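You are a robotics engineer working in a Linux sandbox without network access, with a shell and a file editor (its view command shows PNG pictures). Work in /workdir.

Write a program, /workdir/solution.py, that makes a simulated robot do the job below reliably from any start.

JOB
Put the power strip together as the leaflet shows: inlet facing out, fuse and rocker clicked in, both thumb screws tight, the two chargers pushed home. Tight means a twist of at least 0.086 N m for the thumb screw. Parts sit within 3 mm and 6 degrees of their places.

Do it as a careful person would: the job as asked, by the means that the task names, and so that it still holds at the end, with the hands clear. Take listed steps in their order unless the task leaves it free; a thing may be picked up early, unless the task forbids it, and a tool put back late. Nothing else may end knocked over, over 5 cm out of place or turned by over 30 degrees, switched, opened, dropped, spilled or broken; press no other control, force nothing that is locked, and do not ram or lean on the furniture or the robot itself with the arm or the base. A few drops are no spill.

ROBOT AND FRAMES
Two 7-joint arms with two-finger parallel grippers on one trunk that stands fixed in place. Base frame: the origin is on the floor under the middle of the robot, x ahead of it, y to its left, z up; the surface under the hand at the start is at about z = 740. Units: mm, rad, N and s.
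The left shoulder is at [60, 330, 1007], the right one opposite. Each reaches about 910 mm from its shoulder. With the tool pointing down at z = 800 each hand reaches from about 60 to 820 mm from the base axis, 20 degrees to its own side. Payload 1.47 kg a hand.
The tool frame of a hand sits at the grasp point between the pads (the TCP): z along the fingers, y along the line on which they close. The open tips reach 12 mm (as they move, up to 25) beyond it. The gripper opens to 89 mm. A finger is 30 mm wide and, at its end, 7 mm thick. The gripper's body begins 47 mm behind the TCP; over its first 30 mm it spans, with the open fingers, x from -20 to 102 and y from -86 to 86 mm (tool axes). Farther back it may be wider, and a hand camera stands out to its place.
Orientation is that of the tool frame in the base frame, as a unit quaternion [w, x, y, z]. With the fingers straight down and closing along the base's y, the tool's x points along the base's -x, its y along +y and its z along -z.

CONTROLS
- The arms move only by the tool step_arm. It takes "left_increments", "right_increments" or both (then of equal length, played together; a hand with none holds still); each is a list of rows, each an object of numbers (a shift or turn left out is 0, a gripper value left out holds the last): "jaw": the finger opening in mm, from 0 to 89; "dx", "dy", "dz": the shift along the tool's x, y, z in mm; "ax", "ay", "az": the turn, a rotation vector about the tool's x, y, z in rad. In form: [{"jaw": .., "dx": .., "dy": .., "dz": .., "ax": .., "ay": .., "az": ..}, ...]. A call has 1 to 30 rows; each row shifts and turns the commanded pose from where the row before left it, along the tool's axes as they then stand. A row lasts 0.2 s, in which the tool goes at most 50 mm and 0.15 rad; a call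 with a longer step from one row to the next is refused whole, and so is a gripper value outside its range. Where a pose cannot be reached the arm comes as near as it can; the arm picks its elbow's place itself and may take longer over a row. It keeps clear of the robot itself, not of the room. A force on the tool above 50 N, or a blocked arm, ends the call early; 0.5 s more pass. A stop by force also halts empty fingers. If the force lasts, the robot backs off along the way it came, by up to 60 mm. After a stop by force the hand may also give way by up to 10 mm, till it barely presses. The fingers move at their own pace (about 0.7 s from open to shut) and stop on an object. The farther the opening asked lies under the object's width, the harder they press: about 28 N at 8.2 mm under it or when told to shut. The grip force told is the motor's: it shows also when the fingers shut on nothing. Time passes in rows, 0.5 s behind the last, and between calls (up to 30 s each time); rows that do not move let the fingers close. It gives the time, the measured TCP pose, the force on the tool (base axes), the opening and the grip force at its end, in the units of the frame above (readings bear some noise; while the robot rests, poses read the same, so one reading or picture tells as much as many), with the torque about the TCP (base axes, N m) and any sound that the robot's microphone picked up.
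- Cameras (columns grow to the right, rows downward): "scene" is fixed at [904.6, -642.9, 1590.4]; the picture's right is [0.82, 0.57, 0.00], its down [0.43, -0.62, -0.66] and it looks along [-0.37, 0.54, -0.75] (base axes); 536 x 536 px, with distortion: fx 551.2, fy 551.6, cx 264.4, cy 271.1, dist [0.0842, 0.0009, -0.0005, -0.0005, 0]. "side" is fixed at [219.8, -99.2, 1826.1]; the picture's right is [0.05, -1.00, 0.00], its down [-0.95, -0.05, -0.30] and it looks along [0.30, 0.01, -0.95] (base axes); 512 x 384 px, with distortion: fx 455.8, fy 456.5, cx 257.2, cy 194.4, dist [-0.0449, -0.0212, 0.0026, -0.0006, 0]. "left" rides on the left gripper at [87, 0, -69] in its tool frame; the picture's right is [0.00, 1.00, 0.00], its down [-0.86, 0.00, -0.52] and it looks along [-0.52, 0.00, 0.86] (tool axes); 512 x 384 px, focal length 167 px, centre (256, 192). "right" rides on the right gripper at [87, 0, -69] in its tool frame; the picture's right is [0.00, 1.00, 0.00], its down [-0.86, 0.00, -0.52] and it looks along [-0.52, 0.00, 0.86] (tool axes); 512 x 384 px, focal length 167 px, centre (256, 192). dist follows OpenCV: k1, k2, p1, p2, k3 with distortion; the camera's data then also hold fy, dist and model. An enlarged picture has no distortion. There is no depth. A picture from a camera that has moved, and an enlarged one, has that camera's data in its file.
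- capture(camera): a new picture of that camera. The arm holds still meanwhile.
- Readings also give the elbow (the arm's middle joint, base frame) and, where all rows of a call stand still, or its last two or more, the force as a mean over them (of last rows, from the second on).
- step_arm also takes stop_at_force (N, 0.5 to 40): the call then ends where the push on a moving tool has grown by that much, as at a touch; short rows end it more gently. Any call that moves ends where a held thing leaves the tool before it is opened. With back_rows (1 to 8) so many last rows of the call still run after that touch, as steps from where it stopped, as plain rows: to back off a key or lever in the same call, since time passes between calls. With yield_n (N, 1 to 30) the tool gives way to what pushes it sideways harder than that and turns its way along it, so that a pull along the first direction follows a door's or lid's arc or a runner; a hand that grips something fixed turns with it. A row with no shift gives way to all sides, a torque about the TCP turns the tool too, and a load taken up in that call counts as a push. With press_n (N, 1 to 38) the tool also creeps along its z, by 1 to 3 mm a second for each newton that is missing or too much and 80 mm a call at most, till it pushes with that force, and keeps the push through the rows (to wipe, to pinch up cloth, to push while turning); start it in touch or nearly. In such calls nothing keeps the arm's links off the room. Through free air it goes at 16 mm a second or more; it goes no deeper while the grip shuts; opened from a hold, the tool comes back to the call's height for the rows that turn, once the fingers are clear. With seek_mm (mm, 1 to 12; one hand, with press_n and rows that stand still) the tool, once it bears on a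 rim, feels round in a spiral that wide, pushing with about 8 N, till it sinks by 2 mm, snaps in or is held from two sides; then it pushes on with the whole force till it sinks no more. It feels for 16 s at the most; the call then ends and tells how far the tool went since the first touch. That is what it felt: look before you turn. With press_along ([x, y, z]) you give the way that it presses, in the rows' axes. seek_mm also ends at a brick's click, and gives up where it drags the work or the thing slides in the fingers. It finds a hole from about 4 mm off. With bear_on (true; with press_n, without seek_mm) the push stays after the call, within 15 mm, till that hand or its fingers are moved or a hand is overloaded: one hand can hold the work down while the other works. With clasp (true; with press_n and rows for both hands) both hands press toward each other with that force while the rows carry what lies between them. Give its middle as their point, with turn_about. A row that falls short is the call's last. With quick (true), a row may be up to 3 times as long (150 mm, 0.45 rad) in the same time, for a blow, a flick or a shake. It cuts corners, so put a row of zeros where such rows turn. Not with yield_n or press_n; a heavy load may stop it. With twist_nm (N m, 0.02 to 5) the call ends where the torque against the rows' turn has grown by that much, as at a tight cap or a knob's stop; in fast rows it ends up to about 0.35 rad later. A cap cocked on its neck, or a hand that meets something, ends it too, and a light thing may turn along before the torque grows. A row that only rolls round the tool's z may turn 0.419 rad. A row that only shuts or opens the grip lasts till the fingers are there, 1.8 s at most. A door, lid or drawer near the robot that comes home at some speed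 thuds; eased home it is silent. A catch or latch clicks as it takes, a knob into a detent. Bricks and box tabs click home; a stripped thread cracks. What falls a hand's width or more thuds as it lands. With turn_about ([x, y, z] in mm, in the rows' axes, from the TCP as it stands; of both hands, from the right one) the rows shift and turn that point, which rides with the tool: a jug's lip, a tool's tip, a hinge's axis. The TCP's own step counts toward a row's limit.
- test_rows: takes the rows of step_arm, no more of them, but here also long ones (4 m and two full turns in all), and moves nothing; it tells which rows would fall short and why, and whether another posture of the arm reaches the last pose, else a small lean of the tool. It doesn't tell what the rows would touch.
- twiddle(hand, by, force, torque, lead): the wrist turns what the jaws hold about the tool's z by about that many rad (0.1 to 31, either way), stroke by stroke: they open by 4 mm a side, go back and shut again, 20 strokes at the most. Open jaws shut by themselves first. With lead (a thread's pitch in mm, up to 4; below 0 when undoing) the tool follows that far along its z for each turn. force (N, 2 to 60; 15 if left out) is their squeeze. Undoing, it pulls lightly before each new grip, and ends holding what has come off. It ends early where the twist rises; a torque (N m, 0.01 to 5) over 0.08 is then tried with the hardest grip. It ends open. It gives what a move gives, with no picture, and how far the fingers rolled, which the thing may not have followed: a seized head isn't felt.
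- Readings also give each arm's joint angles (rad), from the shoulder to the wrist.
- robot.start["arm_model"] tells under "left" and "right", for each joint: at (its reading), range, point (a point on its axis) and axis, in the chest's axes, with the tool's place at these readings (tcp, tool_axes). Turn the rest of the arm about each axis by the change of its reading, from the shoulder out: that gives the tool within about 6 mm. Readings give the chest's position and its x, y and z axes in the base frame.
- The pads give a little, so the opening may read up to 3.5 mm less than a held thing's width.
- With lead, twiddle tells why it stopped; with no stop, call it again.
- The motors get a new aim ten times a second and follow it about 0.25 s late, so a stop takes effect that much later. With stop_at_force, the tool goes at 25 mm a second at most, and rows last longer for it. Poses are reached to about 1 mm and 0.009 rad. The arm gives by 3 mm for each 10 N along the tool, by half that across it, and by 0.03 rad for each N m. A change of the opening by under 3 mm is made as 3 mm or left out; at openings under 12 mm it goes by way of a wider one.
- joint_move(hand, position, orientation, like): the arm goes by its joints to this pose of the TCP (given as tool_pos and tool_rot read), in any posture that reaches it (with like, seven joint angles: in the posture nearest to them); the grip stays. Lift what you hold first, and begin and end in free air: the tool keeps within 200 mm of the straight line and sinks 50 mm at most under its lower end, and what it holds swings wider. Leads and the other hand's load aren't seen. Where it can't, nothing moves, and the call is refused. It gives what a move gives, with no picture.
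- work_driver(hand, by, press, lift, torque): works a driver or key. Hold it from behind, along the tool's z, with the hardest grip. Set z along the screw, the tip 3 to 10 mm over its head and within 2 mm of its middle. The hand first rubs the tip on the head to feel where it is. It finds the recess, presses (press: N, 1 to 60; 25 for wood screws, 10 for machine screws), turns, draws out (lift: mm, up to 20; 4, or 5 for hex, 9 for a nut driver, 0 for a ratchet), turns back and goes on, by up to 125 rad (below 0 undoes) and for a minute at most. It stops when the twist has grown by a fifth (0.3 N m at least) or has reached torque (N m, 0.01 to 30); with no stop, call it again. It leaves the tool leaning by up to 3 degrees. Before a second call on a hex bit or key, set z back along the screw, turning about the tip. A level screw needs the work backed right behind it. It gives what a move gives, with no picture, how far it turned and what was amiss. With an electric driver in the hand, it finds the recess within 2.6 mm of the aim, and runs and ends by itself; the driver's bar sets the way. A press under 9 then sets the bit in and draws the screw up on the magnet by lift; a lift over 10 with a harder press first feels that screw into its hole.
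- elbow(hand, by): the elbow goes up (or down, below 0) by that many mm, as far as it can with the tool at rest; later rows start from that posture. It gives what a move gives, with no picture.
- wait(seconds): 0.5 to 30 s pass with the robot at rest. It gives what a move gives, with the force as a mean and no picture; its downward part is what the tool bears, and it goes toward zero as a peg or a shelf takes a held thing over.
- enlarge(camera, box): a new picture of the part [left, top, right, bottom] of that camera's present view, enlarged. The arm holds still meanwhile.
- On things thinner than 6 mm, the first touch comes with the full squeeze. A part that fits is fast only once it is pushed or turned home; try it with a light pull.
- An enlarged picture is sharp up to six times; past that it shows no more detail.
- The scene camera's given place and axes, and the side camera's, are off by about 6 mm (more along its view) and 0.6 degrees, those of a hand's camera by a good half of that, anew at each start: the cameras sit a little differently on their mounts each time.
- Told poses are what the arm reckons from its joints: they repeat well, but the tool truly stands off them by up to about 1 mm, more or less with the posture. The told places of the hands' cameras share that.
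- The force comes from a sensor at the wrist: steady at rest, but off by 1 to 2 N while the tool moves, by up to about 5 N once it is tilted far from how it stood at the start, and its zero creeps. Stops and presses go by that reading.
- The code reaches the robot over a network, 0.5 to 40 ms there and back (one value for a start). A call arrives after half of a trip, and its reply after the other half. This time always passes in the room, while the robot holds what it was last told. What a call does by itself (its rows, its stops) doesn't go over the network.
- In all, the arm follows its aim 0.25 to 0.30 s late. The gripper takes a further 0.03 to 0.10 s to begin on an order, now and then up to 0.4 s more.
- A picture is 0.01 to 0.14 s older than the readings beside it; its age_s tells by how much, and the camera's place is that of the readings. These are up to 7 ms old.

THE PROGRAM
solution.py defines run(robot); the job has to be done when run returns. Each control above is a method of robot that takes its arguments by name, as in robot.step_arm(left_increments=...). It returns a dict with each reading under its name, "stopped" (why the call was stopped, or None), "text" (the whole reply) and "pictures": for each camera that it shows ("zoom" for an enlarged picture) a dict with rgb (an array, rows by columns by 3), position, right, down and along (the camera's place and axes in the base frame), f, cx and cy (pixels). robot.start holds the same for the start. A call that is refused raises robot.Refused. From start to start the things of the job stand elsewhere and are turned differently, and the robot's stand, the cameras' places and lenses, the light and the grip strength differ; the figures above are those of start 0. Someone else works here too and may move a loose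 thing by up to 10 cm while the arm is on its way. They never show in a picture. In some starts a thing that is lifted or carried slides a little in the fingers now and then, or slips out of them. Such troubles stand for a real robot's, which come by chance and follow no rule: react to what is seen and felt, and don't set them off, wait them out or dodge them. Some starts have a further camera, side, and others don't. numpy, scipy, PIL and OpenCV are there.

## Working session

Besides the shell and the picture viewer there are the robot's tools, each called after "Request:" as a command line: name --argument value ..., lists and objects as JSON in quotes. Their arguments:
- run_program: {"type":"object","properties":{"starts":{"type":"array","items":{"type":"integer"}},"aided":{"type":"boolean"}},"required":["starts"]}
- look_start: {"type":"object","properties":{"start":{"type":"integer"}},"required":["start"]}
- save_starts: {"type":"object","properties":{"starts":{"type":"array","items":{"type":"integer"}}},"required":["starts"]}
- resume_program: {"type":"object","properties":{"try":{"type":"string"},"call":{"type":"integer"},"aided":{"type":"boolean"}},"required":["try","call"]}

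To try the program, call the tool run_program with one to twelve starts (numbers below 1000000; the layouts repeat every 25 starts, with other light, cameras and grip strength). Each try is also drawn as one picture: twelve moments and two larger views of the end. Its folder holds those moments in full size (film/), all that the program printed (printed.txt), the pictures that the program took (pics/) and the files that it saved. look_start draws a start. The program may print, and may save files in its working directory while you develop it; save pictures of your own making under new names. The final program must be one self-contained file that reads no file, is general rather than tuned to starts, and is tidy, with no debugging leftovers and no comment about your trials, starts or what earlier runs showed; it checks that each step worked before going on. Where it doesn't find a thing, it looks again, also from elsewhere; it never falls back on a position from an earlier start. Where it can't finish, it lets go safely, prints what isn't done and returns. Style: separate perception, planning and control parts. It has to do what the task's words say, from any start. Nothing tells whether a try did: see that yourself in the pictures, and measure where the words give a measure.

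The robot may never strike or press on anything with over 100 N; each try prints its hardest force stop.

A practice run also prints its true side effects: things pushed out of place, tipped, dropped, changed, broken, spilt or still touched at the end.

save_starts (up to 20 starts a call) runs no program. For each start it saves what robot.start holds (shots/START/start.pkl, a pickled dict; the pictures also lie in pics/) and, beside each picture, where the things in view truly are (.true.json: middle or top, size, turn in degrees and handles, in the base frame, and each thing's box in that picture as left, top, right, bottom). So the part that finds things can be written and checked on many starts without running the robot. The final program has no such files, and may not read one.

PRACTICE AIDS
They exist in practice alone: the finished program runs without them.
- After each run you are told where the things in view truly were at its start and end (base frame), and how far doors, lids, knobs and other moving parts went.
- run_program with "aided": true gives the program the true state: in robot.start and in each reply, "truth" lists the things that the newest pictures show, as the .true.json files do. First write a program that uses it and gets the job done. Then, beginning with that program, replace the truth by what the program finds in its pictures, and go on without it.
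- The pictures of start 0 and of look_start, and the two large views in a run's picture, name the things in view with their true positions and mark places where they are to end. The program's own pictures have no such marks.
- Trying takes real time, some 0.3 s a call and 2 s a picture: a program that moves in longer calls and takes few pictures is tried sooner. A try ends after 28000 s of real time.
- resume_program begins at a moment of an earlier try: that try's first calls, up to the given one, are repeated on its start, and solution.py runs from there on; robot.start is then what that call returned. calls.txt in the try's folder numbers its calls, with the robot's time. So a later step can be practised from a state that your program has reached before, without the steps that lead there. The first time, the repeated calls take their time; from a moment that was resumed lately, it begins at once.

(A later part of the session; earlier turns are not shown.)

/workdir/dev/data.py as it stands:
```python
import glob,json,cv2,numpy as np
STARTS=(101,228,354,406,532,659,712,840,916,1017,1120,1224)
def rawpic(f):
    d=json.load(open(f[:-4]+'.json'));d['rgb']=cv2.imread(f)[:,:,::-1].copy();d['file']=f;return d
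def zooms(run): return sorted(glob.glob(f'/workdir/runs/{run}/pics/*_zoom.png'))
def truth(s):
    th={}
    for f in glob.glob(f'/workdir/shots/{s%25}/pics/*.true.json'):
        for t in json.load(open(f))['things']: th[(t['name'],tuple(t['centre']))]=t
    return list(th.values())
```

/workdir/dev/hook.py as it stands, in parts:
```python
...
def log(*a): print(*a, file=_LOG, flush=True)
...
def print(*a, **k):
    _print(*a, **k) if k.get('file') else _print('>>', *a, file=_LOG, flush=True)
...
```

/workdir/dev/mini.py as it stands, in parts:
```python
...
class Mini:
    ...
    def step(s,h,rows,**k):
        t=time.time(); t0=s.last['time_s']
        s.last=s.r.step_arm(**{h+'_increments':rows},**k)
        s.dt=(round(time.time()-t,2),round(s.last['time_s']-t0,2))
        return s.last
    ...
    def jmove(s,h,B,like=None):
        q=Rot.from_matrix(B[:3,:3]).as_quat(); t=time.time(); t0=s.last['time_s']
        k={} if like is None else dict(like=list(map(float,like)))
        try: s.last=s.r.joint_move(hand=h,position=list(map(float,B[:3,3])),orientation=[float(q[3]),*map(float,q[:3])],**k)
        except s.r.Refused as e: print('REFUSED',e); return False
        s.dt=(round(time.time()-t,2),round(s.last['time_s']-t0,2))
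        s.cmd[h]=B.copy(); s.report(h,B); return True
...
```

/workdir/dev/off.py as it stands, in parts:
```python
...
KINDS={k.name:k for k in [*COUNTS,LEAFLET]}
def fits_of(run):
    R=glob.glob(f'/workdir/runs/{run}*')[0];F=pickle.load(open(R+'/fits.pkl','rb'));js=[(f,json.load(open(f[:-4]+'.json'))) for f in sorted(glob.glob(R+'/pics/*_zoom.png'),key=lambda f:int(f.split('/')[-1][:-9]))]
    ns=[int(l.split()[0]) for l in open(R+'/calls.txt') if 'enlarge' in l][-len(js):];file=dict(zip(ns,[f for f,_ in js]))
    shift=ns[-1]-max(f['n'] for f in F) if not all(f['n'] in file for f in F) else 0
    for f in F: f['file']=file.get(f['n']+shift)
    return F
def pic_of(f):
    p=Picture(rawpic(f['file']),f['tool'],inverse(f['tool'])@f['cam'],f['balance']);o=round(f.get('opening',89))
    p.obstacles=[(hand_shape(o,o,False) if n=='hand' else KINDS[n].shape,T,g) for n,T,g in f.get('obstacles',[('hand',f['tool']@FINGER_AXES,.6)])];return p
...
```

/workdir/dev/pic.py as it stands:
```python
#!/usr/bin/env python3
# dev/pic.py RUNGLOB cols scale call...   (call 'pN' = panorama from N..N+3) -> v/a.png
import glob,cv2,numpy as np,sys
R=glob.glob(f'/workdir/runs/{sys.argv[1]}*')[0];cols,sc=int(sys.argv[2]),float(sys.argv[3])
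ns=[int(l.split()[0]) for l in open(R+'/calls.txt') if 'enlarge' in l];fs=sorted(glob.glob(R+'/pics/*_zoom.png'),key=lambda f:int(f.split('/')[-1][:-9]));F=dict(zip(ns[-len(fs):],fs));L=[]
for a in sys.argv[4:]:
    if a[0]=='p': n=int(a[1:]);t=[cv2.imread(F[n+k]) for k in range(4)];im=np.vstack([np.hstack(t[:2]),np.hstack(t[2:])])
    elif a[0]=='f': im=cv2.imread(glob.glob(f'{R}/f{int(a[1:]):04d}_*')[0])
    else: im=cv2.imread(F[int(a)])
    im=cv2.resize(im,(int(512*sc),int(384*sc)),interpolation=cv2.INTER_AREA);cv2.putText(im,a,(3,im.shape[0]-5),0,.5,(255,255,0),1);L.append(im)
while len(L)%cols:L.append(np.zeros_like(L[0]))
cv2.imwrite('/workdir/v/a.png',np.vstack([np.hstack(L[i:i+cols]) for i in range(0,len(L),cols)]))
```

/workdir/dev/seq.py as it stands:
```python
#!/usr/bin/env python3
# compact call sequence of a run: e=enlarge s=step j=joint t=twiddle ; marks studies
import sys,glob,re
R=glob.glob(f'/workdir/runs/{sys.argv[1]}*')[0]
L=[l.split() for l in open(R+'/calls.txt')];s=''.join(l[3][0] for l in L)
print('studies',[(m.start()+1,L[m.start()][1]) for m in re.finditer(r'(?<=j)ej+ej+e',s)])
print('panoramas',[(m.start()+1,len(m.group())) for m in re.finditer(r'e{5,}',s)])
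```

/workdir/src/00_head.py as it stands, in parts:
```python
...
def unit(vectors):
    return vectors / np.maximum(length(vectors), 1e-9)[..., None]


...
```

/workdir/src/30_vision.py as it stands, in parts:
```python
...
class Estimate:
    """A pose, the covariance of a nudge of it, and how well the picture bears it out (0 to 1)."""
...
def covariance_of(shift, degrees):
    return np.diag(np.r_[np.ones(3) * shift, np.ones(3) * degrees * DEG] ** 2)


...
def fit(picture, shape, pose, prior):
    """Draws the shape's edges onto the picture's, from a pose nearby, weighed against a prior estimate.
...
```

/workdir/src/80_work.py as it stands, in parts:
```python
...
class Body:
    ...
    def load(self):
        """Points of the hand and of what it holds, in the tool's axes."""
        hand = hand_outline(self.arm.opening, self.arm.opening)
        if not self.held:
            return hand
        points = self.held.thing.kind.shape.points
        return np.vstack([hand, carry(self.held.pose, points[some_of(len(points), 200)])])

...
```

```bash
cd /workdir && python dev/pic.py '036*1589' 4 0.75 f86 f94 f96 f98 f460 f462 f464 f393 && cp v/a.png v/b.png && python dev/pic.py '036*1583' 4 0.75 f518 f533 f535 f537 && python -c "
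import cv2,numpy as np
cv2.imwrite('v/a.png',np.vstack([cv2.imread('v/b.png'),cv2.imread('v/a.png')]))"; cat src/10_shape.py; cat dev/off.py
```

```text
# ======================================================================================================================
# Models
# ======================================================================================================================

@dataclass
class Solid:
    """A box or an upright cylinder. A hollow one is cut out of the solid that it lies in."""
    low: np.ndarray
    high: np.ndarray
    colour: str
    round: bool = False
    hollow: bool = False
    bevel: float = 0.0


def box(x, y, z, colour, **more):
    """Each extent is a range, or a half size about zero."""
    ranges = np.array([sorted(e) if np.ndim(e) else (-e, e) for e in (x, y, z)], float)
    return Solid(ranges[:, 0], ranges[:, 1], colour, **more)


def rod(x, y, radius, z, colour, **more):
    return box(around(x, radius), around(y, radius), z, colour, round=True, **more)


def around(middle, half):
    return middle - half, middle + half


def mirrored(axis, *solids):
    """The solids and their mirror images along an axis."""
    return [*solids, *(replace(s, low=np.where(axis, -s.high, s.low), high=np.where(axis, -s.low, s.high))
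                       for s in solids)]


def corners_of(extent):
    return np.array(list(itertools.product(*zip(extent.low, extent.high))))


class Shape:
    """A union of solids, with samples of its faces and edges: so many of one at most, lest it outweigh the rest."""

    def __init__(self, solids, spacing=1.5, printed_outline=(), most_samples=np.inf):
        self.solids, self.spacing, self.most_samples = solids, spacing, most_samples
        self.printed_outline = np.array(printed_outline)
        low = np.array([s.low + 0.45 * s.bevel for s in solids])
        high = np.array([s.high - 0.45 * s.bevel for s in solids])
        self.middles, self.halves = np.float32((low + high) / 2), np.float32((high - low) / 2)
        self.round = np.array([s.round for s in solids])
        self.signs = np.array([-1 if s.hollow else 1 for s in solids], np.float32)
        self.low, self.high = np.min([s.low for s in solids], 0), np.max([s.high for s in solids], 0)
        self.corners = corners_of(self)
        self.radius = length(self.corners).max()

    @cached_property
    def edges(self):
        """Rows of a point, a tangent, the normals of the two faces there and the radius that joins them."""
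        rows = []
        for solid in self.solids:
            middle, half = (solid.low + solid.high) / 2, (solid.high - solid.low) / 2
            radius = half[0] if solid.round else solid.bevel
            for i, j, k in ((2, 0, 1),) if solid.round else ((0, 1, 2), (1, 2, 0), (2, 0, 1)):
                for a, b in itertools.product((1, -1), repeat=2) if not (solid.hollow and radius) else ():
                    tangent, first, second = np.eye(3)[[i, j, k]] * [[1], [a], [b]]
                    corner = middle + first * (half[j] - radius) + second * (half[k] - radius)
                    spacing = max(self.spacing, 2 * half[i] / self.most_samples)
                    rows += [np.r_[corner + s * tangent, tangent, first, second, radius, radius + solid.bevel]
                             for s in spread(solid.bevel - half[i], half[i] - solid.bevel, spacing)]
            for angle in spread(0, 2 * np.pi, min(self.spacing / half[0], 0.5)) if solid.round else ():
                out = np.array([np.cos(angle), np.sin(angle), 0])
                rows += [np.r_[middle + (half - 0.35 * solid.bevel) * (out + cap), np.cross(Z, out), out, cap, 0,
                               solid.bevel] for cap in (Z, -Z)]
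        rows = np.array(rows)
        quarters = np.array([self.colour_at(rows[:, :3] + 0.07 * (a * rows[:, 6:9] + b * rows[:, 9:12]))
                             for a, b in itertools.product((1, -1), repeat=2)])
        filled = (quarters != "").sum(0)
        two_colours = np.array([len(set(colours) - {""}) > 1 for colours in quarters.T])
        rows = list(rows[(rows[:, 13] > 0) | (filled == 1) | (two_colours & (filled < 4)), :13])
        for start, end in zip(self.printed_outline, np.roll(self.printed_outline, -1, 0)):
            rows += [np.r_[start + s * unit(end - start), unit(end - start), Z, Z, 0]
                     for s in spread(0, length(end - start), self.spacing)]
        return np.array(rows)

    @cached_property
    def faces(self):
        """Points of the surface, with their normals and colours."""
        rows, spacing = [], 2 * self.spacing
        for solid in self.solids:
            middle, half = (solid.low + solid.high) / 2, (solid.high - solid.low) / 2
            sign, inner = -1 if solid.hollow else 1, half - solid.bevel
            for i, side in itertools.product((2,) if solid.round else range(3), (1, -1)):
                steps = [[side * half[k]] if k == i else spread(-inner[k], inner[k], spacing) for k in range(3)]
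                rows += [(*(middle + p), *(sign * side * np.eye(3)[i]), solid.bevel)
                         for p in itertools.product(*steps) if not solid.round or length(p[:2]) < 0.9 * half[0]]
            for angle in spread(0, 2 * np.pi, min(spacing / half[0], 0.8)) if solid.round else ():
                out = np.array([np.cos(angle), np.sin(angle), 0])
                rows += [(*(middle + half * out + z * Z), *(sign * out), solid.bevel)
                         for z in spread(-inner[2], inner[2], spacing)]
        points, normals, bevel = np.split(np.array(rows), (3, 6), axis=1)
        colours = self.colour_at(points - (0.05 + 0.45 * bevel) * normals)
        bare = (colours != "") & (self.colour_at(points + 0.05 * normals) == "")
        return points[bare], normals[bare], np.where(self.printed(points), "print", colours)[bare]

    @cached_property
    def points(self):
        edges = self.edges[:, :3] + self.edges[:, 12:] * unit(self.edges[:, 6:9] + self.edges[:, 9:12])
        return np.vstack([edges, self.faces[0]])

    def printed(self, points):
        """Whether each point lies on the mark that is printed on the top, or on its outline."""
        if not len(self.printed_outline):
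            return np.zeros(len(points), bool)
        outline = np.float32(self.printed_outline[:, :2])
        return np.array([z > self.high[2] - 0.1 and cv2.pointPolygonTest(outline, (x, y), True) > -0.1
                         for x, y, z in points], bool)

    def colour_at(self, points):
        """The colour of the material at each point, "" in the air."""
        scaled = np.abs(points[:, None] - self.middles) / self.halves
        inside = (scaled.max(2) < 1) & (~self.round | (length(scaled[..., :2]) < 1))
        names = np.array([s.colour for s in self.solids])
        return np.where(inside @ self.signs > 0, names[(inside & (self.signs > 0)).argmax(1)], "")

    def gap_to(self, points, most):
        """The least distance, if under most, from the points to the shape with its hollows filled."""
        points = np.float32(points[((points > self.low - most) & (points < self.high + most)).all(1)])
        x, y, z = (np.abs(points[:, i] - self.middles[:, i, None]) for i in range(3))
        x[self.round], y[self.round] = np.hypot(x[self.round], y[self.round]), 0
        squares = sum(np.maximum(away - self.halves[:, i, None], 0) ** 2 for i, away in enumerate((x, y, z)))
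        return float(np.sqrt(squares.min(initial=most ** 2)))

    def hides(self, points, eye, grown):
        """Whether material, grown by so much, lies between each point and the eye."""
        halves = np.maximum(self.halves + np.minimum(grown * self.signs, grown)[:, None], 0.01).T[..., None]
        start = np.float32(eye - self.middles).T[..., None] / halves
        way = np.float32(points - eye).T[:, None] / halves + 1e-9
        enter, leave = (-np.sign(way) - start) / way, (np.sign(way) - start) / way
        enter, leave = np.maximum(enter.max(0), 0), np.minimum(leave.min(0), 1)
        start, way = start[:2, self.round], way[:2, self.round]
        nearest = -(start * way).sum(0) / (way ** 2).sum(0)
        half_chord = np.sqrt(np.maximum(1 - ((start + nearest * way) ** 2).sum(0), 0) / (way ** 2).sum(0))
        enter[self.round] = np.maximum(enter[self.round], nearest - half_chord)
        leave[self.round] = np.minimum(leave[self.round], nearest + half_chord)
        return self.signs @ np.maximum(leave - enter, 0) * length(points - eye) > 0.1

    def edges_facing(self, eye):
        """Points and tangents of the sharp edges, and of the outlines of the rounded ones."""
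        points, tangents, first, second, radius = np.split(self.edges, (3, 6, 9, 12), axis=1)
        sight = eye - points - dot(eye - points, tangents)[:, None] * tangents
        sine = np.minimum(radius / length(sight)[:, None], 1)
        rows = [np.hstack([points, tangents])[radius[:, 0] == 0]]
        for side in (1, -1):
            out = radius * (side * np.sqrt(1 - sine ** 2) * unit(np.cross(tangents, sight)) + sine * unit(sight))
            rows.append(np.hstack([points + out, tangents])[(dot(out, first) > 0) & (dot(out, second) > 0)])
        return np.split(np.vstack(rows), 2, axis=1)


# offline helpers: loads src/*, fake robot over the survey mosaics
import glob,pickle,time,sys,os
for _f in sorted(glob.glob('/workdir/src/*.py')): exec(compile(open(_f).read(),_f,'exec'))
exec(open('/workdir/dev/data.py').read())
from types import SimpleNamespace as NS
np.set_printoptions(precision=2,suppress=True,linewidth=200);cv2.setNumThreads(1)
def mosaic(fs):
    r=[rawpic(f) for f in fs];d=dict(r[0]);im=np.zeros((1518,2024,3),'u1')
    for t in r:
        x,y=round(d['cx']-t['cx']),round(d['cy']-t['cy']);im[y:y+384,x:x+512]=t['rgb']
    d['rgb']=im;return d
def tool_of(raw): return frame(Rotation.from_matrix(np.array([raw["right"], raw["down"], raw["along"]]).T).as_matrix(),raw['position'])@inverse(CAMERA_IN_TOOL)
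class Fake:
    def __init__(s,start):
        s.z=zooms(f'006_start{start}');s.cams={h:Camera(s,NS(hand=h,opening=88.8,pose=None)) for h in HANDS};s.n=0
    def calibrate(s):
        out=[]
        for h,i,w in(('right',68,33),('left',103,102)):
            c=s.cams[h];raw=rawpic(s.z[w]);c.arm.pose=tool_of(raw);c.learn_colours(c.picture_from(raw))
            raw=rawpic(s.z[i]);c.arm.pose=tool_of(raw);out.append(c.learn_place(c.picture_from(raw)))
        return out
    def at(s,k):
        i=17*k+(k>3);s.m=mosaic(s.z[i:i+16]);c=s.cams['right' if k<4 else 'left'];c.arm.pose=tool_of(s.m);return c
    def enlarge(s,camera,box):
        s.n+=1;m=s.m;z=512/(box[2]-box[0]);d=dict(m,f=m['f']*z/6,cx=(256-box[0])*z,cy=(192-box[1])*z);k=6/z
        im=cv2.GaussianBlur(m['rgb'],(0,0),.35*k) if k>1.5 else m['rgb']
        d['rgb']=cv2.warpAffine(im,np.array([[k,0,m['cx']-.5-k*(d['cx']-.5)],[0,k,m['cy']-.5-k*(d['cy']-.5)]]),(512,384),flags=cv2.INTER_LINEAR|cv2.WARP_INVERSE_MAP,borderValue=(128,64,128))
        return {'pictures':{'zoom':d}}
def overlay(p,items,sc=1):
    im=cv2.resize(p.rgb[:,:,::-1],None,fx=sc,fy=sc,interpolation=cv2.INTER_CUBIC if sc>1 else cv2.INTER_AREA)
    for sh,T,*lab in items:
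        P,uv,n,_=p.outline(sh,T,900)
        for u,nn in zip(uv,n): cv2.circle(im,tuple(np.round(((u+.5)*sc-.5)*8).astype(int)),6,(0,255,0) if p.edge_support(u[None],nn[None],1.6)>.5 else (0,0,255),-1,cv2.LINE_AA,3)
        if lab and len(uv): cv2.putText(im,lab[0],tuple(np.int32(np.clip(uv.min(0)*sc,12,999))),0,.45,(0,255,255),1,cv2.LINE_AA)
    return im
def tile(ims,cols,name='/workdir/v/a.png'):
    ims=list(ims)
    while len(ims)%cols: ims.append(np.zeros_like(ims[0]))
    cv2.imwrite(name,np.vstack([np.hstack(ims[i:i+cols]) for i in range(0,len(ims),cols)]))
KIND_OF={'copper earth bar':BAR,'brass contact rail':RAIL,'mains inlet':INLET,'switch block':SWITCH,'socket cup':CUP,'strip cover':COVER,'cartridge fuse':FUSE,'red rocker':ROCKER,'thumb screw':SCREW,'green charger':GREEN_CHARGER,'yellow charger':YELLOW_CHARGER}
KINDS={k.name:k for k in [*COUNTS,LEAFLET]}
def fits_of(run):
    R=glob.glob(f'/workdir/runs/{run}*')[0];F=pickle.load(open(R+'/fits.pkl','rb'));js=[(f,json.load(open(f[:-4]+'.json'))) for f in sorted(glob.glob(R+'/pics/*_zoom.png'),key=lambda f:int(f.split('/')[-1][:-9]))]
    ns=[int(l.split()[0]) for l in open(R+'/calls.txt') if 'enlarge' in l][-len(js):];file=dict(zip(ns,[f for f,_ in js]))
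    shift=ns[-1]-max(f['n'] for f in F) if not all(f['n'] in file for f in F) else 0
    for f in F: f['file']=file.get(f['n']+shift)
    return F
def pic_of(f):
    p=Picture(rawpic(f['file']),f['tool'],inverse(f['tool'])@f['cam'],f['balance']);o=round(f.get('opening',89))
    p.obstacles=[(hand_shape(o,o,False) if n=='hand' else KINDS[n].shape,T,g) for n,T,g in f.get('obstacles',[('hand',f['tool']@FINGER_AXES,.6)])];return p
def scene_of(path):
    st=pickle.load(open(glob.glob('/workdir/runs/'+path)[0],'rb'));sc=Scene();vars(sc).update(st['scene']);sc.things=[Thing(KINDS[n],p,s,None if d is None else SEATS[d]) for n,p,s,d in st['things']];return sc
def plan_view(sc,name='/workdir/v/a.png',extra=()):
    im=np.full((760,1300,3),60,'u1');px=lambda P:np.int32(np.c_[620-P[:,1],960-P[:,0]])
    col=dict(wood=(90,150,190),white=(230,230,230),copper=(40,90,220),yellow=(0,210,230),blue=(255,90,0),black=(0,0,0),grey=(150,140,140),red=(0,0,255),green=(0,200,0))
    for t in sorted(sc.things,key=lambda t:t.loose):
        for u in px(t.points): cv2.circle(im,tuple(map(int,u)),1,col[t.kind.colour],-1)
    for P in extra:
        for u in px(P): cv2.circle(im,tuple(map(int,u)),1,(255,0,255),-1)
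    a,b=px(np.array([sc.table_low,sc.table_high]));cv2.rectangle(im,tuple(map(int,a)),tuple(map(int,b)),(0,255,0),1)
    if name: cv2.imwrite(name,im)
    return im
```

View /workdir/v/a.png

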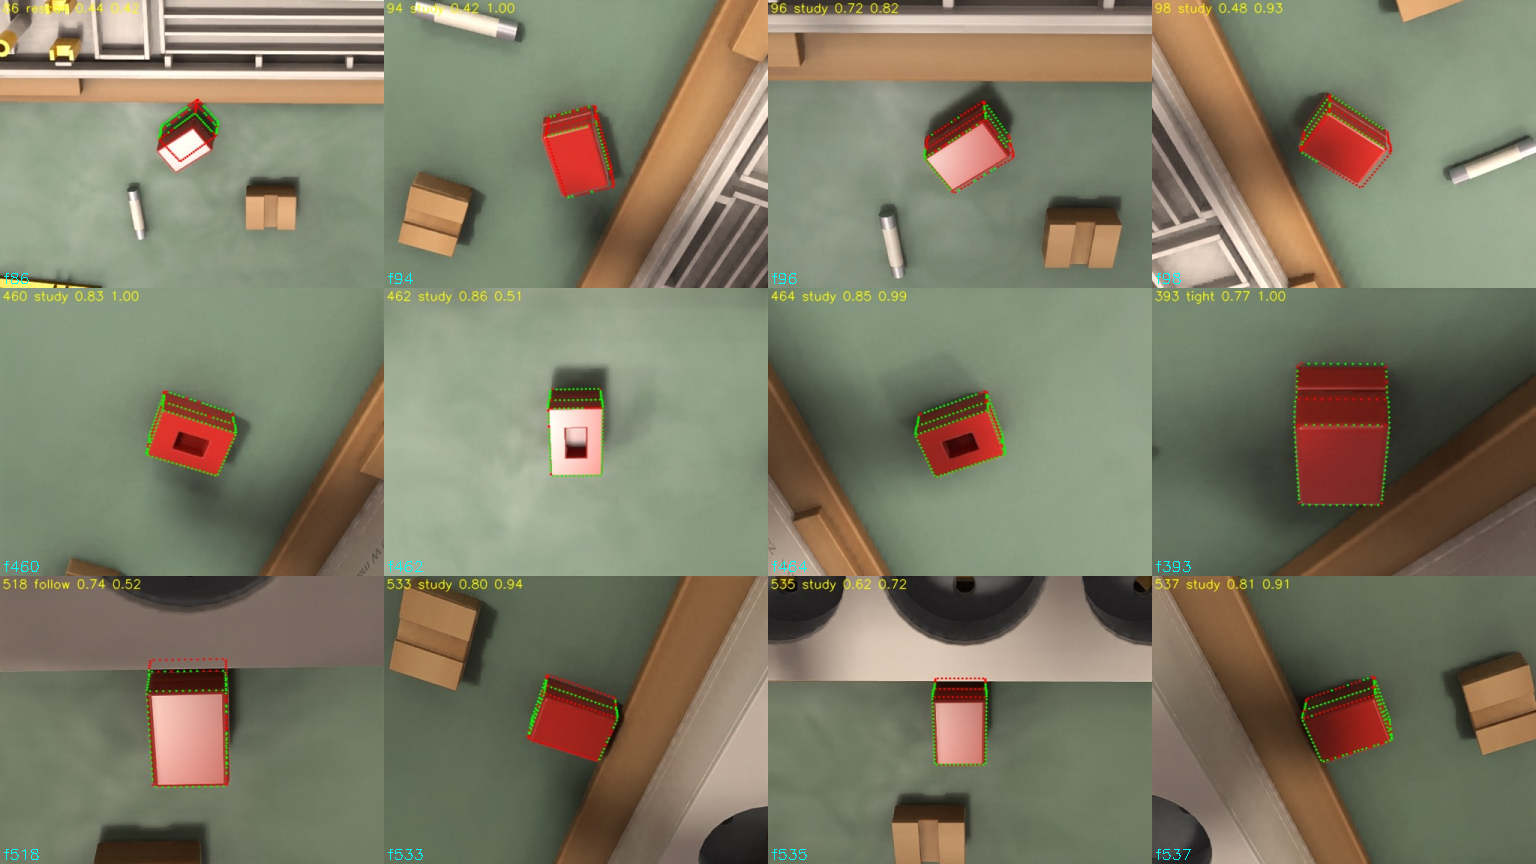

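```bash
cd /workdir && ls old; grep -n -A2 "^ROCKER" old/solution_03*.py | cut -c1-170; python dev/seq.py '038*1601' | cut -c1-200 | tail -20; cat runs/038_start1601/printed.txt; ls runs/038_start1601/pics | wc -l; cat dev/pic.py
```

```text
00_head.py
10_shape.py
30_vision.py
solution_027.py
solution_030.py
solution_038.py
src_030
src_035
src_036
src_038
src_c3
src_c4
src_c5
src_c6
src_c7
src_c8
old/solution_030.py:369:ROCKER = Kind("rocker", Shape([box(8.84, 12.84, (-8, -1.7), "red"), box(8.62, 12.62, (-1.7, 7.65), "red")]), "red",
old/solution_030.py-370-              (Z, X, Y, -Z), 2, pinches(9, 13, 8, x=0, y=0.1))
old/solution_030.py-371-SCREW = Kind("thumb screw", Shape([rod(0, 0, 8.89, (0.96, 11.04), "black"), rod(0, 0, 7.92, (0, 12), "black"),
--
old/solution_038.py:375:ROCKER = Kind("rocker", Shape([box(8.84, 12.84, (-8, -1.7), "red"), box(8.62, 12.62, (-1.7, 7.65), "red"),
old/solution_038.py-376-                               box(3.7, 5.7, (-8, -1.7), "", hollow=True)]), "red",
old/solution_038.py-377-              (Z, X, Y, -Z), 2, pinches(9, 13, 8, x=0, y=0.1))
studies [(430, '559.2'), (468, '631.2'), (487, '669.0'), (557, '775.0'), (615, '910.8'), (779, '1426.7'), (819, '1501.2')]
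panoramas [(27, 28), (56, 18), (76, 22), (99, 16), (116, 13), (130, 10), (417, 12), (462, 5), (547, 9), (605, 9), (772, 6)]
rocker: the part slipped from the fingers
rocker: the rocker doesn't go into its seat
rocker: the rocker doesn't go into its seat
green charger: the fingers shut to 47.4 mm, not on the green charger
The power strip is assembled.
770
#!/usr/bin/env python3
# dev/pic.py RUNGLOB cols scale call...   (call 'pN' = panorama from N..N+3) -> v/a.png
import glob,cv2,numpy as np,sys
R=glob.glob(f'/workdir/runs/{sys.argv[1]}*')[0];cols,sc=int(sys.argv[2]),float(sys.argv[3])
ns=[int(l.split()[0]) for l in open(R+'/calls.txt') if 'enlarge' in l];fs=sorted(glob.glob(R+'/pics/*_zoom.png'),key=lambda f:int(f.split('/')[-1][:-9]));F=dict(zip(ns[-len(fs):],fs));L=[]
for a in sys.argv[4:]:
    if a[0]=='p': n=int(a[1:]);t=[cv2.imread(F[n+k]) for k in range(4)];im=np.vstack([np.hstack(t[:2]),np.hstack(t[2:])])
    elif a[0]=='f': im=cv2.imread(glob.glob(f'{R}/f{int(a[1:]):04d}_*')[0])
    else: im=cv2.imread(F[int(a)])
    im=cv2.resize(im,(int(512*sc),int(384*sc)),interpolation=cv2.INTER_AREA);cv2.putText(im,a,(3,im.shape[0]-5),0,.5,(255,255,0),1);L.append(im)
while len(L)%cols:L.append(np.zeros_like(L[0]))
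cv2.imwrite('/workdir/v/a.png',np.vstack([np.hstack(L[i:i+cols]) for i in range(0,len(L),cols)]))
```

```bash
cd /workdir && awk '$1>=440 && $1<=660' runs/038_start1601/calls.txt | awk '{printf "%s:%s ", $1, substr($0, index($0,$2), 40)}' | sed 's/  */ /g; s/step_arm/s/g; s/joint_move/j/g; s/enlarge/E/g' | cut -c1-4200; head -3 runs/038_start1601/calls.txt
```

```text
440:592.0 s s 441:593.6 s s 442:594.9 s s 443:594.9 s E 444:596.2 s j 445:599.5 s j 446:602.8 s j 447:603.9 s j 448:603.9 s E 449:605.0 s j 450:605.0 s E 451:606.7 s s 452:609.0 s s 453:610.2 s s 454:611.7 s s 455:613.7 s s 456:615.7 s j 457:619.2 s j 458:623.5 s j 459:624.5 s j 460:624.5 s E 461:628.8 s j 462:628.8 s E 463:628.8 s E 464:628.8 s E 465:628.9 s E 466:629.1 s E 467:631.2 s j 468:631.2 s E 469:634.0 s j 470:634.0 s E 471:636.8 s j 472:636.8 s E 473:651.0 s j 474:651.0 s E 475:652.1 s j 476:652.1 s E 477:654.0 s s 478:654.7 s s 479:657.4 s s 480:658.9 s s 481:660.3 s s 482:660.3 s E 483:661.3 s j 484:664.7 s j 485:668.0 s j 486:669.0 s j 487:669.0 s E 488:670.5 s j 489:672.8 s j 490:673.7 s j 491:673.7 s E 492:675.3 s j 493:675.3 s E 494:676.9 s s 495:678.9 s s 496:680.0 s s 497:681.8 s s 498:683.8 s s 499:685.1 s j 500:685.1 s E 501:685.1 s E 502:685.3 s E 503:687.2 s s 504:687.9 s s 505:690.5 s s 506:691.8 s s 507:693.3 s s 508:693.3 s E 509:696.4 s j 510:697.4 s j 511:697.4 s E 512:698.5 s j 513:698.5 s E 514:698.8 s E 515:700.5 s s 516:700.5 s E 517:702.7 s s 518:719.8 s s 519:721.2 s s 520:721.2 s E 521:722.2 s j 522:722.2 s E 523:723.7 s s 524:723.7 s E 525:726.0 s s 526:743.1 s s 527:744.5 s s 528:744.5 s E 529:745.6 s j 530:745.7 s E 531:747.4 s s 532:747.4 s E 533:747.5 s E 534:749.3 s s 535:749.3 s E 536:751.4 s s 537:752.7 s s 538:752.7 s E 539:754.2 s j 540:755.8 s s 541:757.0 s j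 542:762.4 s s 543:763.5 s s 544:765.3 s s 545:767.0 s s 546:770.2 s j 547:770.2 s E 548:770.2 s E 549:770.3 s E 550:770.3 s E 551:770.5 s E 552:770.7 s E 553:771.0 s E 554:771.1 s E 555:771.4 s E 556:774.9 s j 557:775.0 s E 558:777.8 s j 559:777.8 s E 560:780.7 s j 561:780.7 s E 562:800.4 s E 563:806.7 s j 564:806.7 s E 565:808.5 s s 566:809.3 s s 567:812.2 s s 568:813.6 s s 569:815.1 s s 570:815.1 s E 571:816.9 s j 572:819.3 s j 573:819.3 s E 574:819.5 s E 575:821.0 s s 576:821.0 s E 577:823.1 s s 578:840.3 s s 579:841.6 s s 580:841.6 s E 581:842.6 s j 582:842.6 s E 583:844.3 s s 584:844.3 s E 585:846.5 s s 586:863.7 s s 587:865.0 s s 588:865.0 s E 589:866.0 s j 590:866.0 s E 591:867.5 s s 592:867.5 s E 593:869.6 s s 594:886.8 s s 595:888.1 s s 596:888.1 s E 597:889.1 s j 598:890.5 s s 599:892.1 s j 600:897.3 s s 601:898.4 s s 602:900.0 s s 603:901.7 s s 604:906.0 s j 605:906.0 s E 606:906.0 s E 607:906.0 s E 608:906.0 s E 609:906.3 s E 610:906.5 s E 611:906.7 s E 612:906.9 s E 613:907.5 s E 614:910.8 s j 615:910.8 s E 616:913.6 s j 617:913.6 s E 618:916.5 s j 619:916.5 s E 620:929.9 s E 621:933.0 s j 622:933.0 s E 623:934.8 s s 624:935.5 s s 625:938.1 s s 626:939.4 s s 627:940.8 s s 628:940.8 s E 629:941.9 s j 630:943.3 s j 631:943.3 s E 632:943.5 s E 633:945.2 s s 634:945.2 s E 635:948.2 s s 636:949.4 s s 637:951.0 s s 638:952.7 s s 639:952.7 s E 640:952.9 s E 641:955.9 s j 642:956.0 s E 643:958.2 s s 644:960.6 s s 645:962.8 s s 646:963.9 s s 647:965.0 s s 648:966.2 s s 649:967.7 s s 650:969.9 s s 651:977.2 s j 652:978.8 s j 653:981.2 s j 654:981.2 s E 655:983.1 s s 656:984.0 s s 657:986.7 s s 658:988.0 s s 659:989.4 s s 660:989.4 s E 
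1 0.0 s enlarge
2 0.1 s enlarge
3 0.1 s enlarge
```

```bash
cd /workdir && python dev/pic.py '038*1601' 5 0.62 470 476 482 487 493 500 508 511 516 524 532 557 559 564 570 576 584 617 622 634
```

```text
(no output)
```

View /workdir/v/a.png

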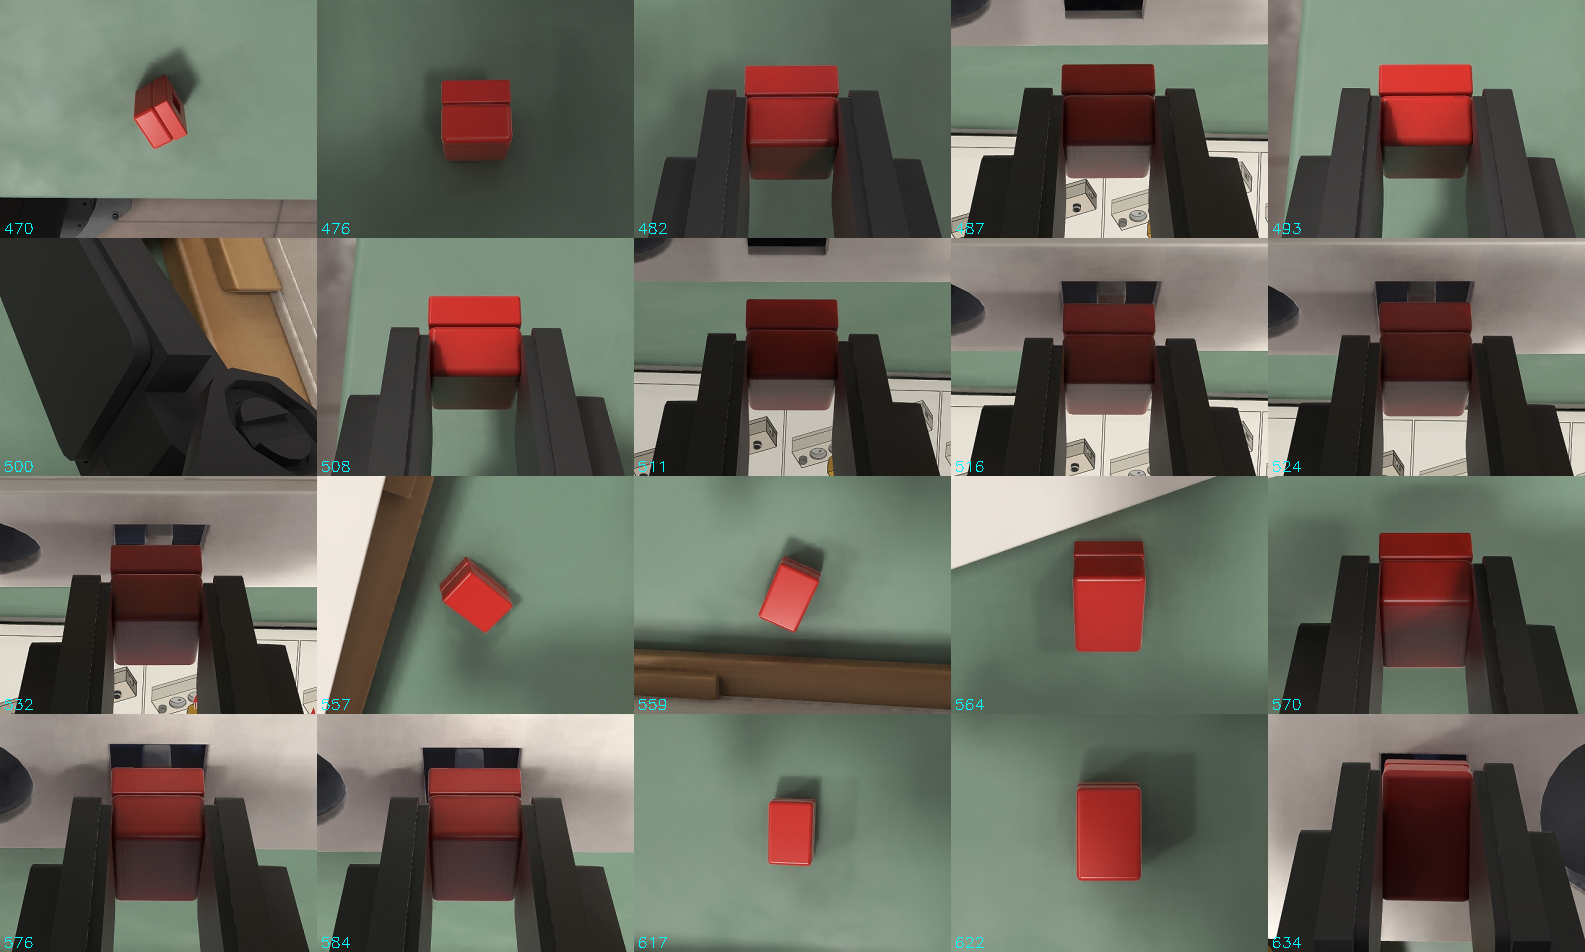

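```bash
cd /workdir && cat > dev/land.py <<'E'
import glob,re,collections,sys
R=collections.defaultdict(list)
for f in sorted(glob.glob(f'/workdir/runs/{sys.argv[1]}*/log.txt')):
    cur=None
    for l in open(f):
        m=re.match(r" plan (.*?) \[.*'lean', (\d+), (\d+), 'cost', [\d.]+, (True|False)",l)
        if m: cur=[] if m[4]=='True' else None; cur is not None and R[m[1].split()[-1],int(m[3])//20*20].append(cur)
        elif l.startswith('  high') and cur is not None: cur.append(float(l.split()[1]))
for k in sorted(R):
    L=[c for c in R[k] if c]
    if L: print(k,len(L),'first',sum(c[0]<1.8 for c in L),'second',sum(c[0]>=1.8 and len(c)==2 and c[1]<1.8 for c in L),'later',sum(len(c)>2 and c[-1]<1.8 for c in L),'fail',sum(c[-1]>=1.8 for c in L))
E
python dev/land.py '0[23][4-9]'
```

```text
('bar', 0) 54 first 53 second 1 later 0 fail 0
('bar', 20) 12 first 11 second 1 later 0 fail 0
('bar', 40) 1 first 1 second 0 later 0 fail 0
('block', 0) 73 first 70 second 3 later 0 fail 0
('charger', 20) 3 first 3 second 0 later 0 fail 0
('charger', 40) 72 first 62 second 10 later 0 fail 0
('charger', 60) 27 first 21 second 6 later 0 fail 0
('charger', 80) 1 first 1 second 0 later 0 fail 0
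('cover', 0) 56 first 46 second 9 later 0 fail 1
('cover', 20) 12 first 9 second 3 later 0 fail 0
('cover', 40) 3 first 3 second 0 later 0 fail 0
('cup', 0) 253 first 220 second 29 later 1 fail 3
('cup', 20) 26 first 17 second 5 later 0 fail 4
('cup', 40) 1 first 0 second 0 later 0 fail 1
('fuse', 0) 58 first 58 second 0 later 0 fail 0
('fuse', 20) 2 first 2 second 0 later 0 fail 0
('inlet', 0) 63 first 60 second 3 later 0 fail 0
('inlet', 20) 3 first 3 second 0 later 0 fail 0
('rail', 0) 88 first 77 second 6 later 0 fail 5
('rail', 20) 44 first 42 second 1 later 0 fail 1
('rail', 40) 5 first 5 second 0 later 0 fail 0
('rocker', 0) 55 first 42 second 12 later 1 fail 0
('rocker', 20) 4 first 0 second 0 later 2 fail 2
('rocker', 40) 1 first 0 second 0 later 1 fail 0
('rocker', 60) 1 first 0 second 1 later 0 fail 0
('screw', 0) 1 first 0 second 1 later 0 fail 0
('screw', 60) 15 first 15 second 0 later 0 fail 0
('screw', 80) 83 first 78 second 5 later 0 fail 0
```

```bash
cd /workdir && for r in 037_start1588 036_start1589 036_start1583; do echo "## $r"; awk '/^STEP 11/{s=1} /^STEP 12/{s=0} s' runs/$r/log.txt | tac | awk '{print} / plan rocker/{exit}' | tac | grep -E "plan|held|locate|high|first touch|inspect" | cut -c1-250 | sed -E "s/\{'press_n.*\} //" | head -24; done
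```

```text
## 037_start1588
 plan rocker [ 498.54 -140.11  752.84] 0.2s ('right', 'w', 18.0, 'lean', 60, 30, 'cost', 3.85, True, array([-0.  ,  0.  , 30.71]))
  fit#640 held rocker e0.90 c1.00 seen0.69 d [ 0.83 -0.    0.03] [ 0.23  0.44 -0.44] at [ 501.   -145.56  784.02] 0.90/0.92
  fit#645 held rocker e0.93 c1.00 seen0.73 d [ 1.    0.05 -1.17] [-0.06  0.92 -0.1 ] at [633.39  47.38 826.1 ] 0.79/0.93
  fit#647 held rocker e0.92 c1.00 seen0.73 d [0.01 0.01 0.01] [-0.05  0.04 -0.02] at [634.1   47.99 824.77] 0.92/0.92
  fit#648 locate cover e0.89 c0.97 seen0.54 d [-0.04  0.42  0.63] [ 0.   -0.07 -0.03] at [634.63 -28.24 776.13] 0.89/0.89
  fit#650 held rocker e0.88 c1.00 seen0.73 d [ 0.12  0.03 -0.11] [-0.04  0.02 -0.02] at [634.21  48.17 805.2 ] 0.88/0.93
  high 5.74
  #652 t934.1 step r n2 j [619.1  46.5 826.4] F [ 3.2 -2.   7.7] w 18.1 28.1  the right tool went since the first touch: [-1.6, -1.5, -0.9]
  high 5.03
  fit#654 held rocker e0.93 c1.00 seen0.67 d [-0.42 -0.02 -0.09] [ 0.03 -1.47 -0.06] at [630.13  48.   818.51] 0.71/0.93
  fit#656 locate cover e0.84 c0.97 seen0.53 d [-0.21 -0.65  0.91] [ 0.01 -0.12  0.05] at [634.46 -28.89 776.41] 0.84/0.84
  fit#658 held rocker e0.90 c1.00 seen0.67 d [ 0.14  0.04 -0.14] [-0.07  0.01  0.06] at [634.06  47.29 806.02] 0.90/0.87
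  high 5.56
  #660 t949.2 step r n2 j [618.   46.5 821.9] F [ 1.6 -1.   0.7] w 18.1 28.4  the right tool went since the first touch: [-3.3, -0.8, -5.5] stopped in row 2 (right hand): it sank and bea
  high 0.06
  fit#664 locate cover e0.79 c0.97 seen0.50 d [ 0.83 -0.6   0.55] [ 0.02 -0.07  0.09] at [635.35 -29.49 776.05] 0.79/0.79
  fit#665 inspect rocker e0.89 c1.00 seen0.84 d [-0.8   0.22  2.2 ] [0.02 0.07 0.75] at [634.14  46.72 795.78] 0.54/0.89/0.90
  fit#667 locate cover e0.80 c1.00 seen0.54 d [-0.42 -0.97  0.46] [-0.06 -0.02 -0.05] at [634.96 -30.45 775.96] 0.80/0.80
  pressed 8 high 1.8
  pressed 13 high 1.5
  pressed 18 high 1.3
  pressed 23 high 0.1
## 036_start1589
 plan rocker [399.37  18.91 752.84] 0.2s ('left', 'w', 18.0, 'lean', 45, 45, 'cost', 3.84, True, array([ 6. ,  0. , 32.1]))
  fit#495 held rocker e0.85 c1.00 seen0.83 d [ 0.37  0.05 -0.4 ] [-0.1  -0.12  0.21] at [398.95  18.72 783.97] 0.85/0.90
  fit#498 held rocker e0.93 c1.00 seen0.83 d [-0.    0.03 -0.07] [-0.02  0.06 -0.01] at [534.38 -53.1  825.23] 0.93/0.93
  fit#499 locate cover e0.89 c0.92 seen0.53 d [-0.59 -0.08 -0.01] [-0.06 -0.04  0.02] at [ 534.17 -128.79  775.49] 0.89/0.89
  fit#501 held rocker e0.92 c1.00 seen0.83 d [-0.06 -0.01  0.06] [-0.05  0.04  0.04] at [534.45 -53.2  805.47] 0.92/0.94
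  high 5.58
  #503 t778.9 step l n2 j [517.4 -54.  825.6] F [-0.1  1.7  8.8] w 18.1 27.7  the left tool went since the first touch: [0.4, -0.6, -1.4]
  high 4.06
  fit#505 held rocker e0.92 c1.00 seen0.83 d [-0.32  0.06 -0.58] [-0.18 -2.56 -0.02] at [534.78 -53.27 821.02] 0.72/0.92
  fit#507 locate cover e0.82 c0.95 seen0.53 d [ 0.77 -0.93  0.18] [-0.03 -0.03  0.05] at [ 534.96 -129.75  775.68] 0.82/0.82
  fit#509 held rocker e0.88 c1.00 seen0.83 d [ 0.17  0.13 -0.15] [ 0.07 -0.11 -0.69] at [534.49 -53.41 804.46] 0.88/0.86
  high -0.4
  fit#514 locate cover e0.89 c0.97 seen0.50 d [0.53 0.21 0.05] [-0.01 -0.05 -0.18] at [ 535.51 -129.56  775.55] 0.89/0.89
  fit#515 inspect rocker e0.88 c1.00 seen0.84 d [-0.67 -0.19  1.81] [ 0.03 -0.09  0.21] at [534.8  -53.75 794.85] 0.54/0.88/0.90
  fit#517 locate cover e0.80 c0.93 seen0.45 d [-0.66 -0.19 -0.23] [-0.01  0.02 -0.06] at [ 534.87 -129.75  775.27] 0.80/0.80
  pressed 7 high 1.6
  pressed 14 high 1.3
  pressed 19 high 1.1
  pressed 25 high 0.8
  pressed 29 high -0.1
## 036_start1583
 plan rocker [ 519.79 -439.96  748.84] 0.3s ('right', 'w', 26.0, 'lean', 30, 60, 'cost', 4.81, True, array([11.  ,  0.  , 30.93]))
  fit#659 held rocker e0.94 c1.00 seen0.89 d [0.95 0.04 0.37] [ 0.02 -0.08 -0.33] at [ 519.85 -439.74  780.21] 0.94/0.96
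  fit#664 held rocker e0.96 c1.00 seen0.89 d [-0.04  0.01  0.07] [-0.09 -0.08  0.01] at [ 533.93 -103.91  825.74] 0.96/0.96
  fit#665 locate cover e0.87 c0.89 seen0.93 d [ 0.42 -0.65  0.15] [-0.03  0.02 -0.12] at [ 534.5  -180.77  775.65] 0.87/0.81
  fit#667 held rocker e0.93 c1.00 seen0.89 d [-0.01  0.01  0.01] [-0.05 -0.01 -0.03] at [ 534.07 -104.21  805.33] 0.93/0.93
  high 5.15
  #669 t913.6 step r n2 j [533.4 -80.3 819.5] F [1.2 0.3 0.6] w 25.9 27.6  the right tool went since the first touch: [-0.6, 2.3, -6.2] stopped in row 2 (right hand): it sank and bears a
  high -1.44
  fit#673 locate cover e0.82 c0.89 seen0.82 d [ 0.   -0.07  0.14] [-0.07 -0.01 -0.04] at [ 534.5  -180.85  775.64] 0.82/0.82
  fit#674 inspect rocker e0.87 c1.00 seen0.74 d [0.29 1.63 2.2 ] [ 1.19 -0.1  -1.15] at [ 534.84 -103.2   795.26] 0.53/0.67/0.87
  fit#676 locate cover e0.77 c0.99 seen0.50 d [-0.11 -0.18  0.05] [-0.07  0.01  0.07] at [ 534.39 -181.06  775.55] 0.77/0.77
  pressed 8 high 1.6
  pressed 13 high 1.2
  pressed 19 high 1.0
  pressed 24 high 0.1
```

```bash
cd /workdir && cat > dev/land.py <<'E'
import glob,re,collections,sys,pickle,numpy as np,os
R=collections.defaultdict(list)
for f in sorted(glob.glob(f'/workdir/runs/{sys.argv[1]}*/log.txt')):
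    if not os.path.exists(f[:-7]+'fits.pkl'): continue
    T={x['n']:x['tool'] for x in pickle.load(open(f[:-7]+'fits.pkl','rb'))};cur=None;drill=False
    for l in open(f):
        drill|='LETGO' in l
        m=re.match(r" plan (.*?) \[.*'lean', (\d+), (\d+), 'cost', [\d.]+, (True|False)",l)
        if m: cur=[];name=m[1].split()[-1]
        elif m:=re.match(r'  fit#(\d+) held',l): n=int(m[1])
        elif l.startswith('  high') and cur is not None:
            if not cur: R[name,int(round(np.degrees(np.arccos(-T[n][2,:3]@[-.68,0,.73]))/15)*15)].append((cur,f[14:27]+'*'*drill))
            cur.append(float(l.split()[1]))
for k in sorted(R):
    L=[c for c,_ in R[k]]
    print(k,len(L),'first',sum(c[0]<1.8 for c in L),'second',sum(c[0]>=1.8 and len(c)==2 and c[1]<1.8 for c in L),'later',sum(len(c)>2 and c[-1]<1.8 for c in L),'fail',[r for c,r in R[k] if c[-1]>=1.8])
E
python dev/land.py '0[23][14-9]' | sed 's/_start/_/g'
```

```text
('bar', 0) 2 first 2 second 0 later 0 fail []
('bar', 15) 9 first 9 second 0 later 0 fail []
('bar', 30) 13 first 12 second 1 later 0 fail []
('bar', 45) 40 first 40 second 0 later 0 fail []
('bar', 60) 2 first 2 second 0 later 0 fail []
('bar', 75) 3 first 2 second 1 later 0 fail []
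('block', 45) 74 first 71 second 3 later 0 fail []
('block', 60) 1 first 1 second 0 later 0 fail []
('charger', 15) 18 first 16 second 2 later 0 fail []
('charger', 30) 4 first 2 second 2 later 0 fail []
('charger', 45) 1 first 1 second 0 later 0 fail []
('charger', 75) 3 first 3 second 0 later 0 fail []
('charger', 90) 77 first 67 second 10 later 0 fail []
('charger', 105) 6 first 3 second 3 later 0 fail []
('cover', 0) 3 first 3 second 0 later 0 fail []
('cover', 15) 10 first 8 second 2 later 0 fail []
('cover', 30) 5 first 4 second 0 later 0 fail ['024_1432']
('cover', 45) 47 first 41 second 6 later 0 fail []
('cover', 60) 6 first 2 second 4 later 0 fail []
('cover', 75) 2 first 1 second 1 later 0 fail []
('cup', 0) 1 first 0 second 0 later 0 fail ['024_1436']
('cup', 15) 4 first 2 second 0 later 0 fail ['024_1436', '024_1436']
('cup', 30) 6 first 6 second 0 later 0 fail []
('cup', 45) 246 first 213 second 30 later 1 fail ['024_1436', '024_1436']
('cup', 60) 29 first 26 second 2 later 0 fail ['024_1436']
('cup', 75) 14 first 8 second 4 later 0 fail ['024_1436', '024_1436']
('fuse', 15) 1 first 1 second 0 later 0 fail []
('fuse', 30) 6 first 6 second 0 later 0 fail []
('fuse', 45) 47 first 47 second 0 later 0 fail []
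('fuse', 60) 6 first 6 second 0 later 0 fail []
('fuse', 75) 1 first 1 second 0 later 0 fail []
('fuse', 90) 1 first 1 second 0 later 0 fail []
('inlet', 30) 4 first 2 second 2 later 0 fail []
('inlet', 45) 58 first 56 second 2 later 0 fail []
('inlet', 60) 3 first 3 second 0 later 0 fail []
('inlet', 75) 3 first 3 second 0 later 0 fail []
('rail', 0) 5 first 5 second 0 later 0 fail []
('rail', 15) 27 first 27 second 0 later 0 fail []
('rail', 30) 29 first 25 second 2 later 0 fail ['024_1436', '024_1436']
('rail', 45) 18 first 17 second 1 later 0 fail []
('rail', 60) 48 first 41 second 4 later 0 fail ['024_1436', '024_1436', '024_1436']
('rail', 75) 15 first 13 second 1 later 0 fail ['024_1436']
('rocker', 30) 2 first 2 second 0 later 0 fail []
('rocker', 45) 55 first 41 second 13 later 1 fail []
('rocker', 75) 4 first 0 second 0 later 2 fail ['036_1583', '036_1589']
('rocker', 90) 1 first 0 second 0 later 1 fail []
('rocker', 105) 1 first 0 second 1 later 0 fail []
('screw', 30) 26 first 26 second 0 later 0 fail []
('screw', 45) 83 first 77 second 6 later 0 fail []
('screw', 60) 1 first 0 second 1 later 0 fail []
```

```bash
cd /workdir && cat > dev/depth.py <<'E'
exec(open('/workdir/dev/off.py').read())
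import collections
R=collections.defaultdict(list)
for run in sorted(glob.glob('/workdir/runs/03[679]*')):
    try: F=fits_of(run.split('/')[-1])
    except Exception as e: continue
    prev=None
    for f in F:
        first=f['who']=='held' and (prev is None or prev['who'] not in ('held','locate')); prev=f
        if not first or not f['file']: continue
        p=pic_of(f);k=KINDS[f['kind']];T=f['pose']
        for _ in range(3): e=fit(p,k.shape,T,Estimate(T,covariance_of(3,.2)));T=e.pose
        s=unit(T[:3,3]-p.eye);v=s@T[:3,:3]
        if e.edges>.7: R[k.name,int(round(np.degrees(np.arccos(-v[2]))/30)*30),round(f['opening'])].append((T-f['start'])[:3,3]@s)
for k in sorted(R):
    if len(R[k])>1: print(k,len(R[k]),'%.1f +- %.1f'%(np.median(R[k]),np.std(R[k])))
E
OMP_NUM_THREADS=1 timeout 550 python dev/depth.py
```

```text
('cover', 0, 7) 3 0.2 +- 0.3
('cover', 0, 58) 2 -0.5 +- 0.1
('cover', 30, 58) 4 -0.6 +- 0.3
('cover', 60, 58) 16 -0.4 +- 0.5
('earth bar', 30, 14) 21 -0.1 +- 0.6
('earth bar', 60, 14) 3 0.2 +- 0.2
('fuse', 90, 32) 19 -0.0 +- 0.3
('green charger', 30, 36) 2 -1.0 +- 0.5
('green charger', 60, 26) 2 1.4 +- 0.2
('green charger', 90, 36) 8 0.4 +- 1.3
('green charger', 90, 64) 4 -1.1 +- 0.6
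('inlet', 30, 26) 19 0.9 +- 0.4
('inlet', 60, 26) 2 -0.0 +- 0.1
('rail', 30, 9) 23 0.0 +- 0.5
('rail', 60, 9) 18 -0.1 +- 0.3
('rocker', 30, 18) 19 1.7 +- 1.0
('rocker', 30, 26) 3 1.2 +- 2.0
('rocker', 60, 18) 4 -0.2 +- 1.7
('rocker', 120, 18) 2 0.9 +- 1.0
('socket cup', 30, 42) 3 0.0 +- 0.5
('socket cup', 30, 44) 31 0.2 +- 2.3
('socket cup', 60, 42) 2 0.6 +- 0.3
('socket cup', 60, 44) 11 -0.0 +- 0.7
('socket cup', 90, 42) 3 1.0 +- 4.0
('socket cup', 180, 44) 2 0.6 +- 0.1
('switch block', 30, 22) 21 0.9 +- 0.4
('thumb screw', 30, 17) 10 -0.2 +- 0.4
('thumb screw', 30, 18) 20 -0.1 +- 0.4
('thumb screw', 90, 24) 3 -0.6 +- 0.3
('yellow charger', 30, 36) 2 -0.9 +- 0.3
('yellow charger', 90, 36) 12 0.2 +- 0.7
```

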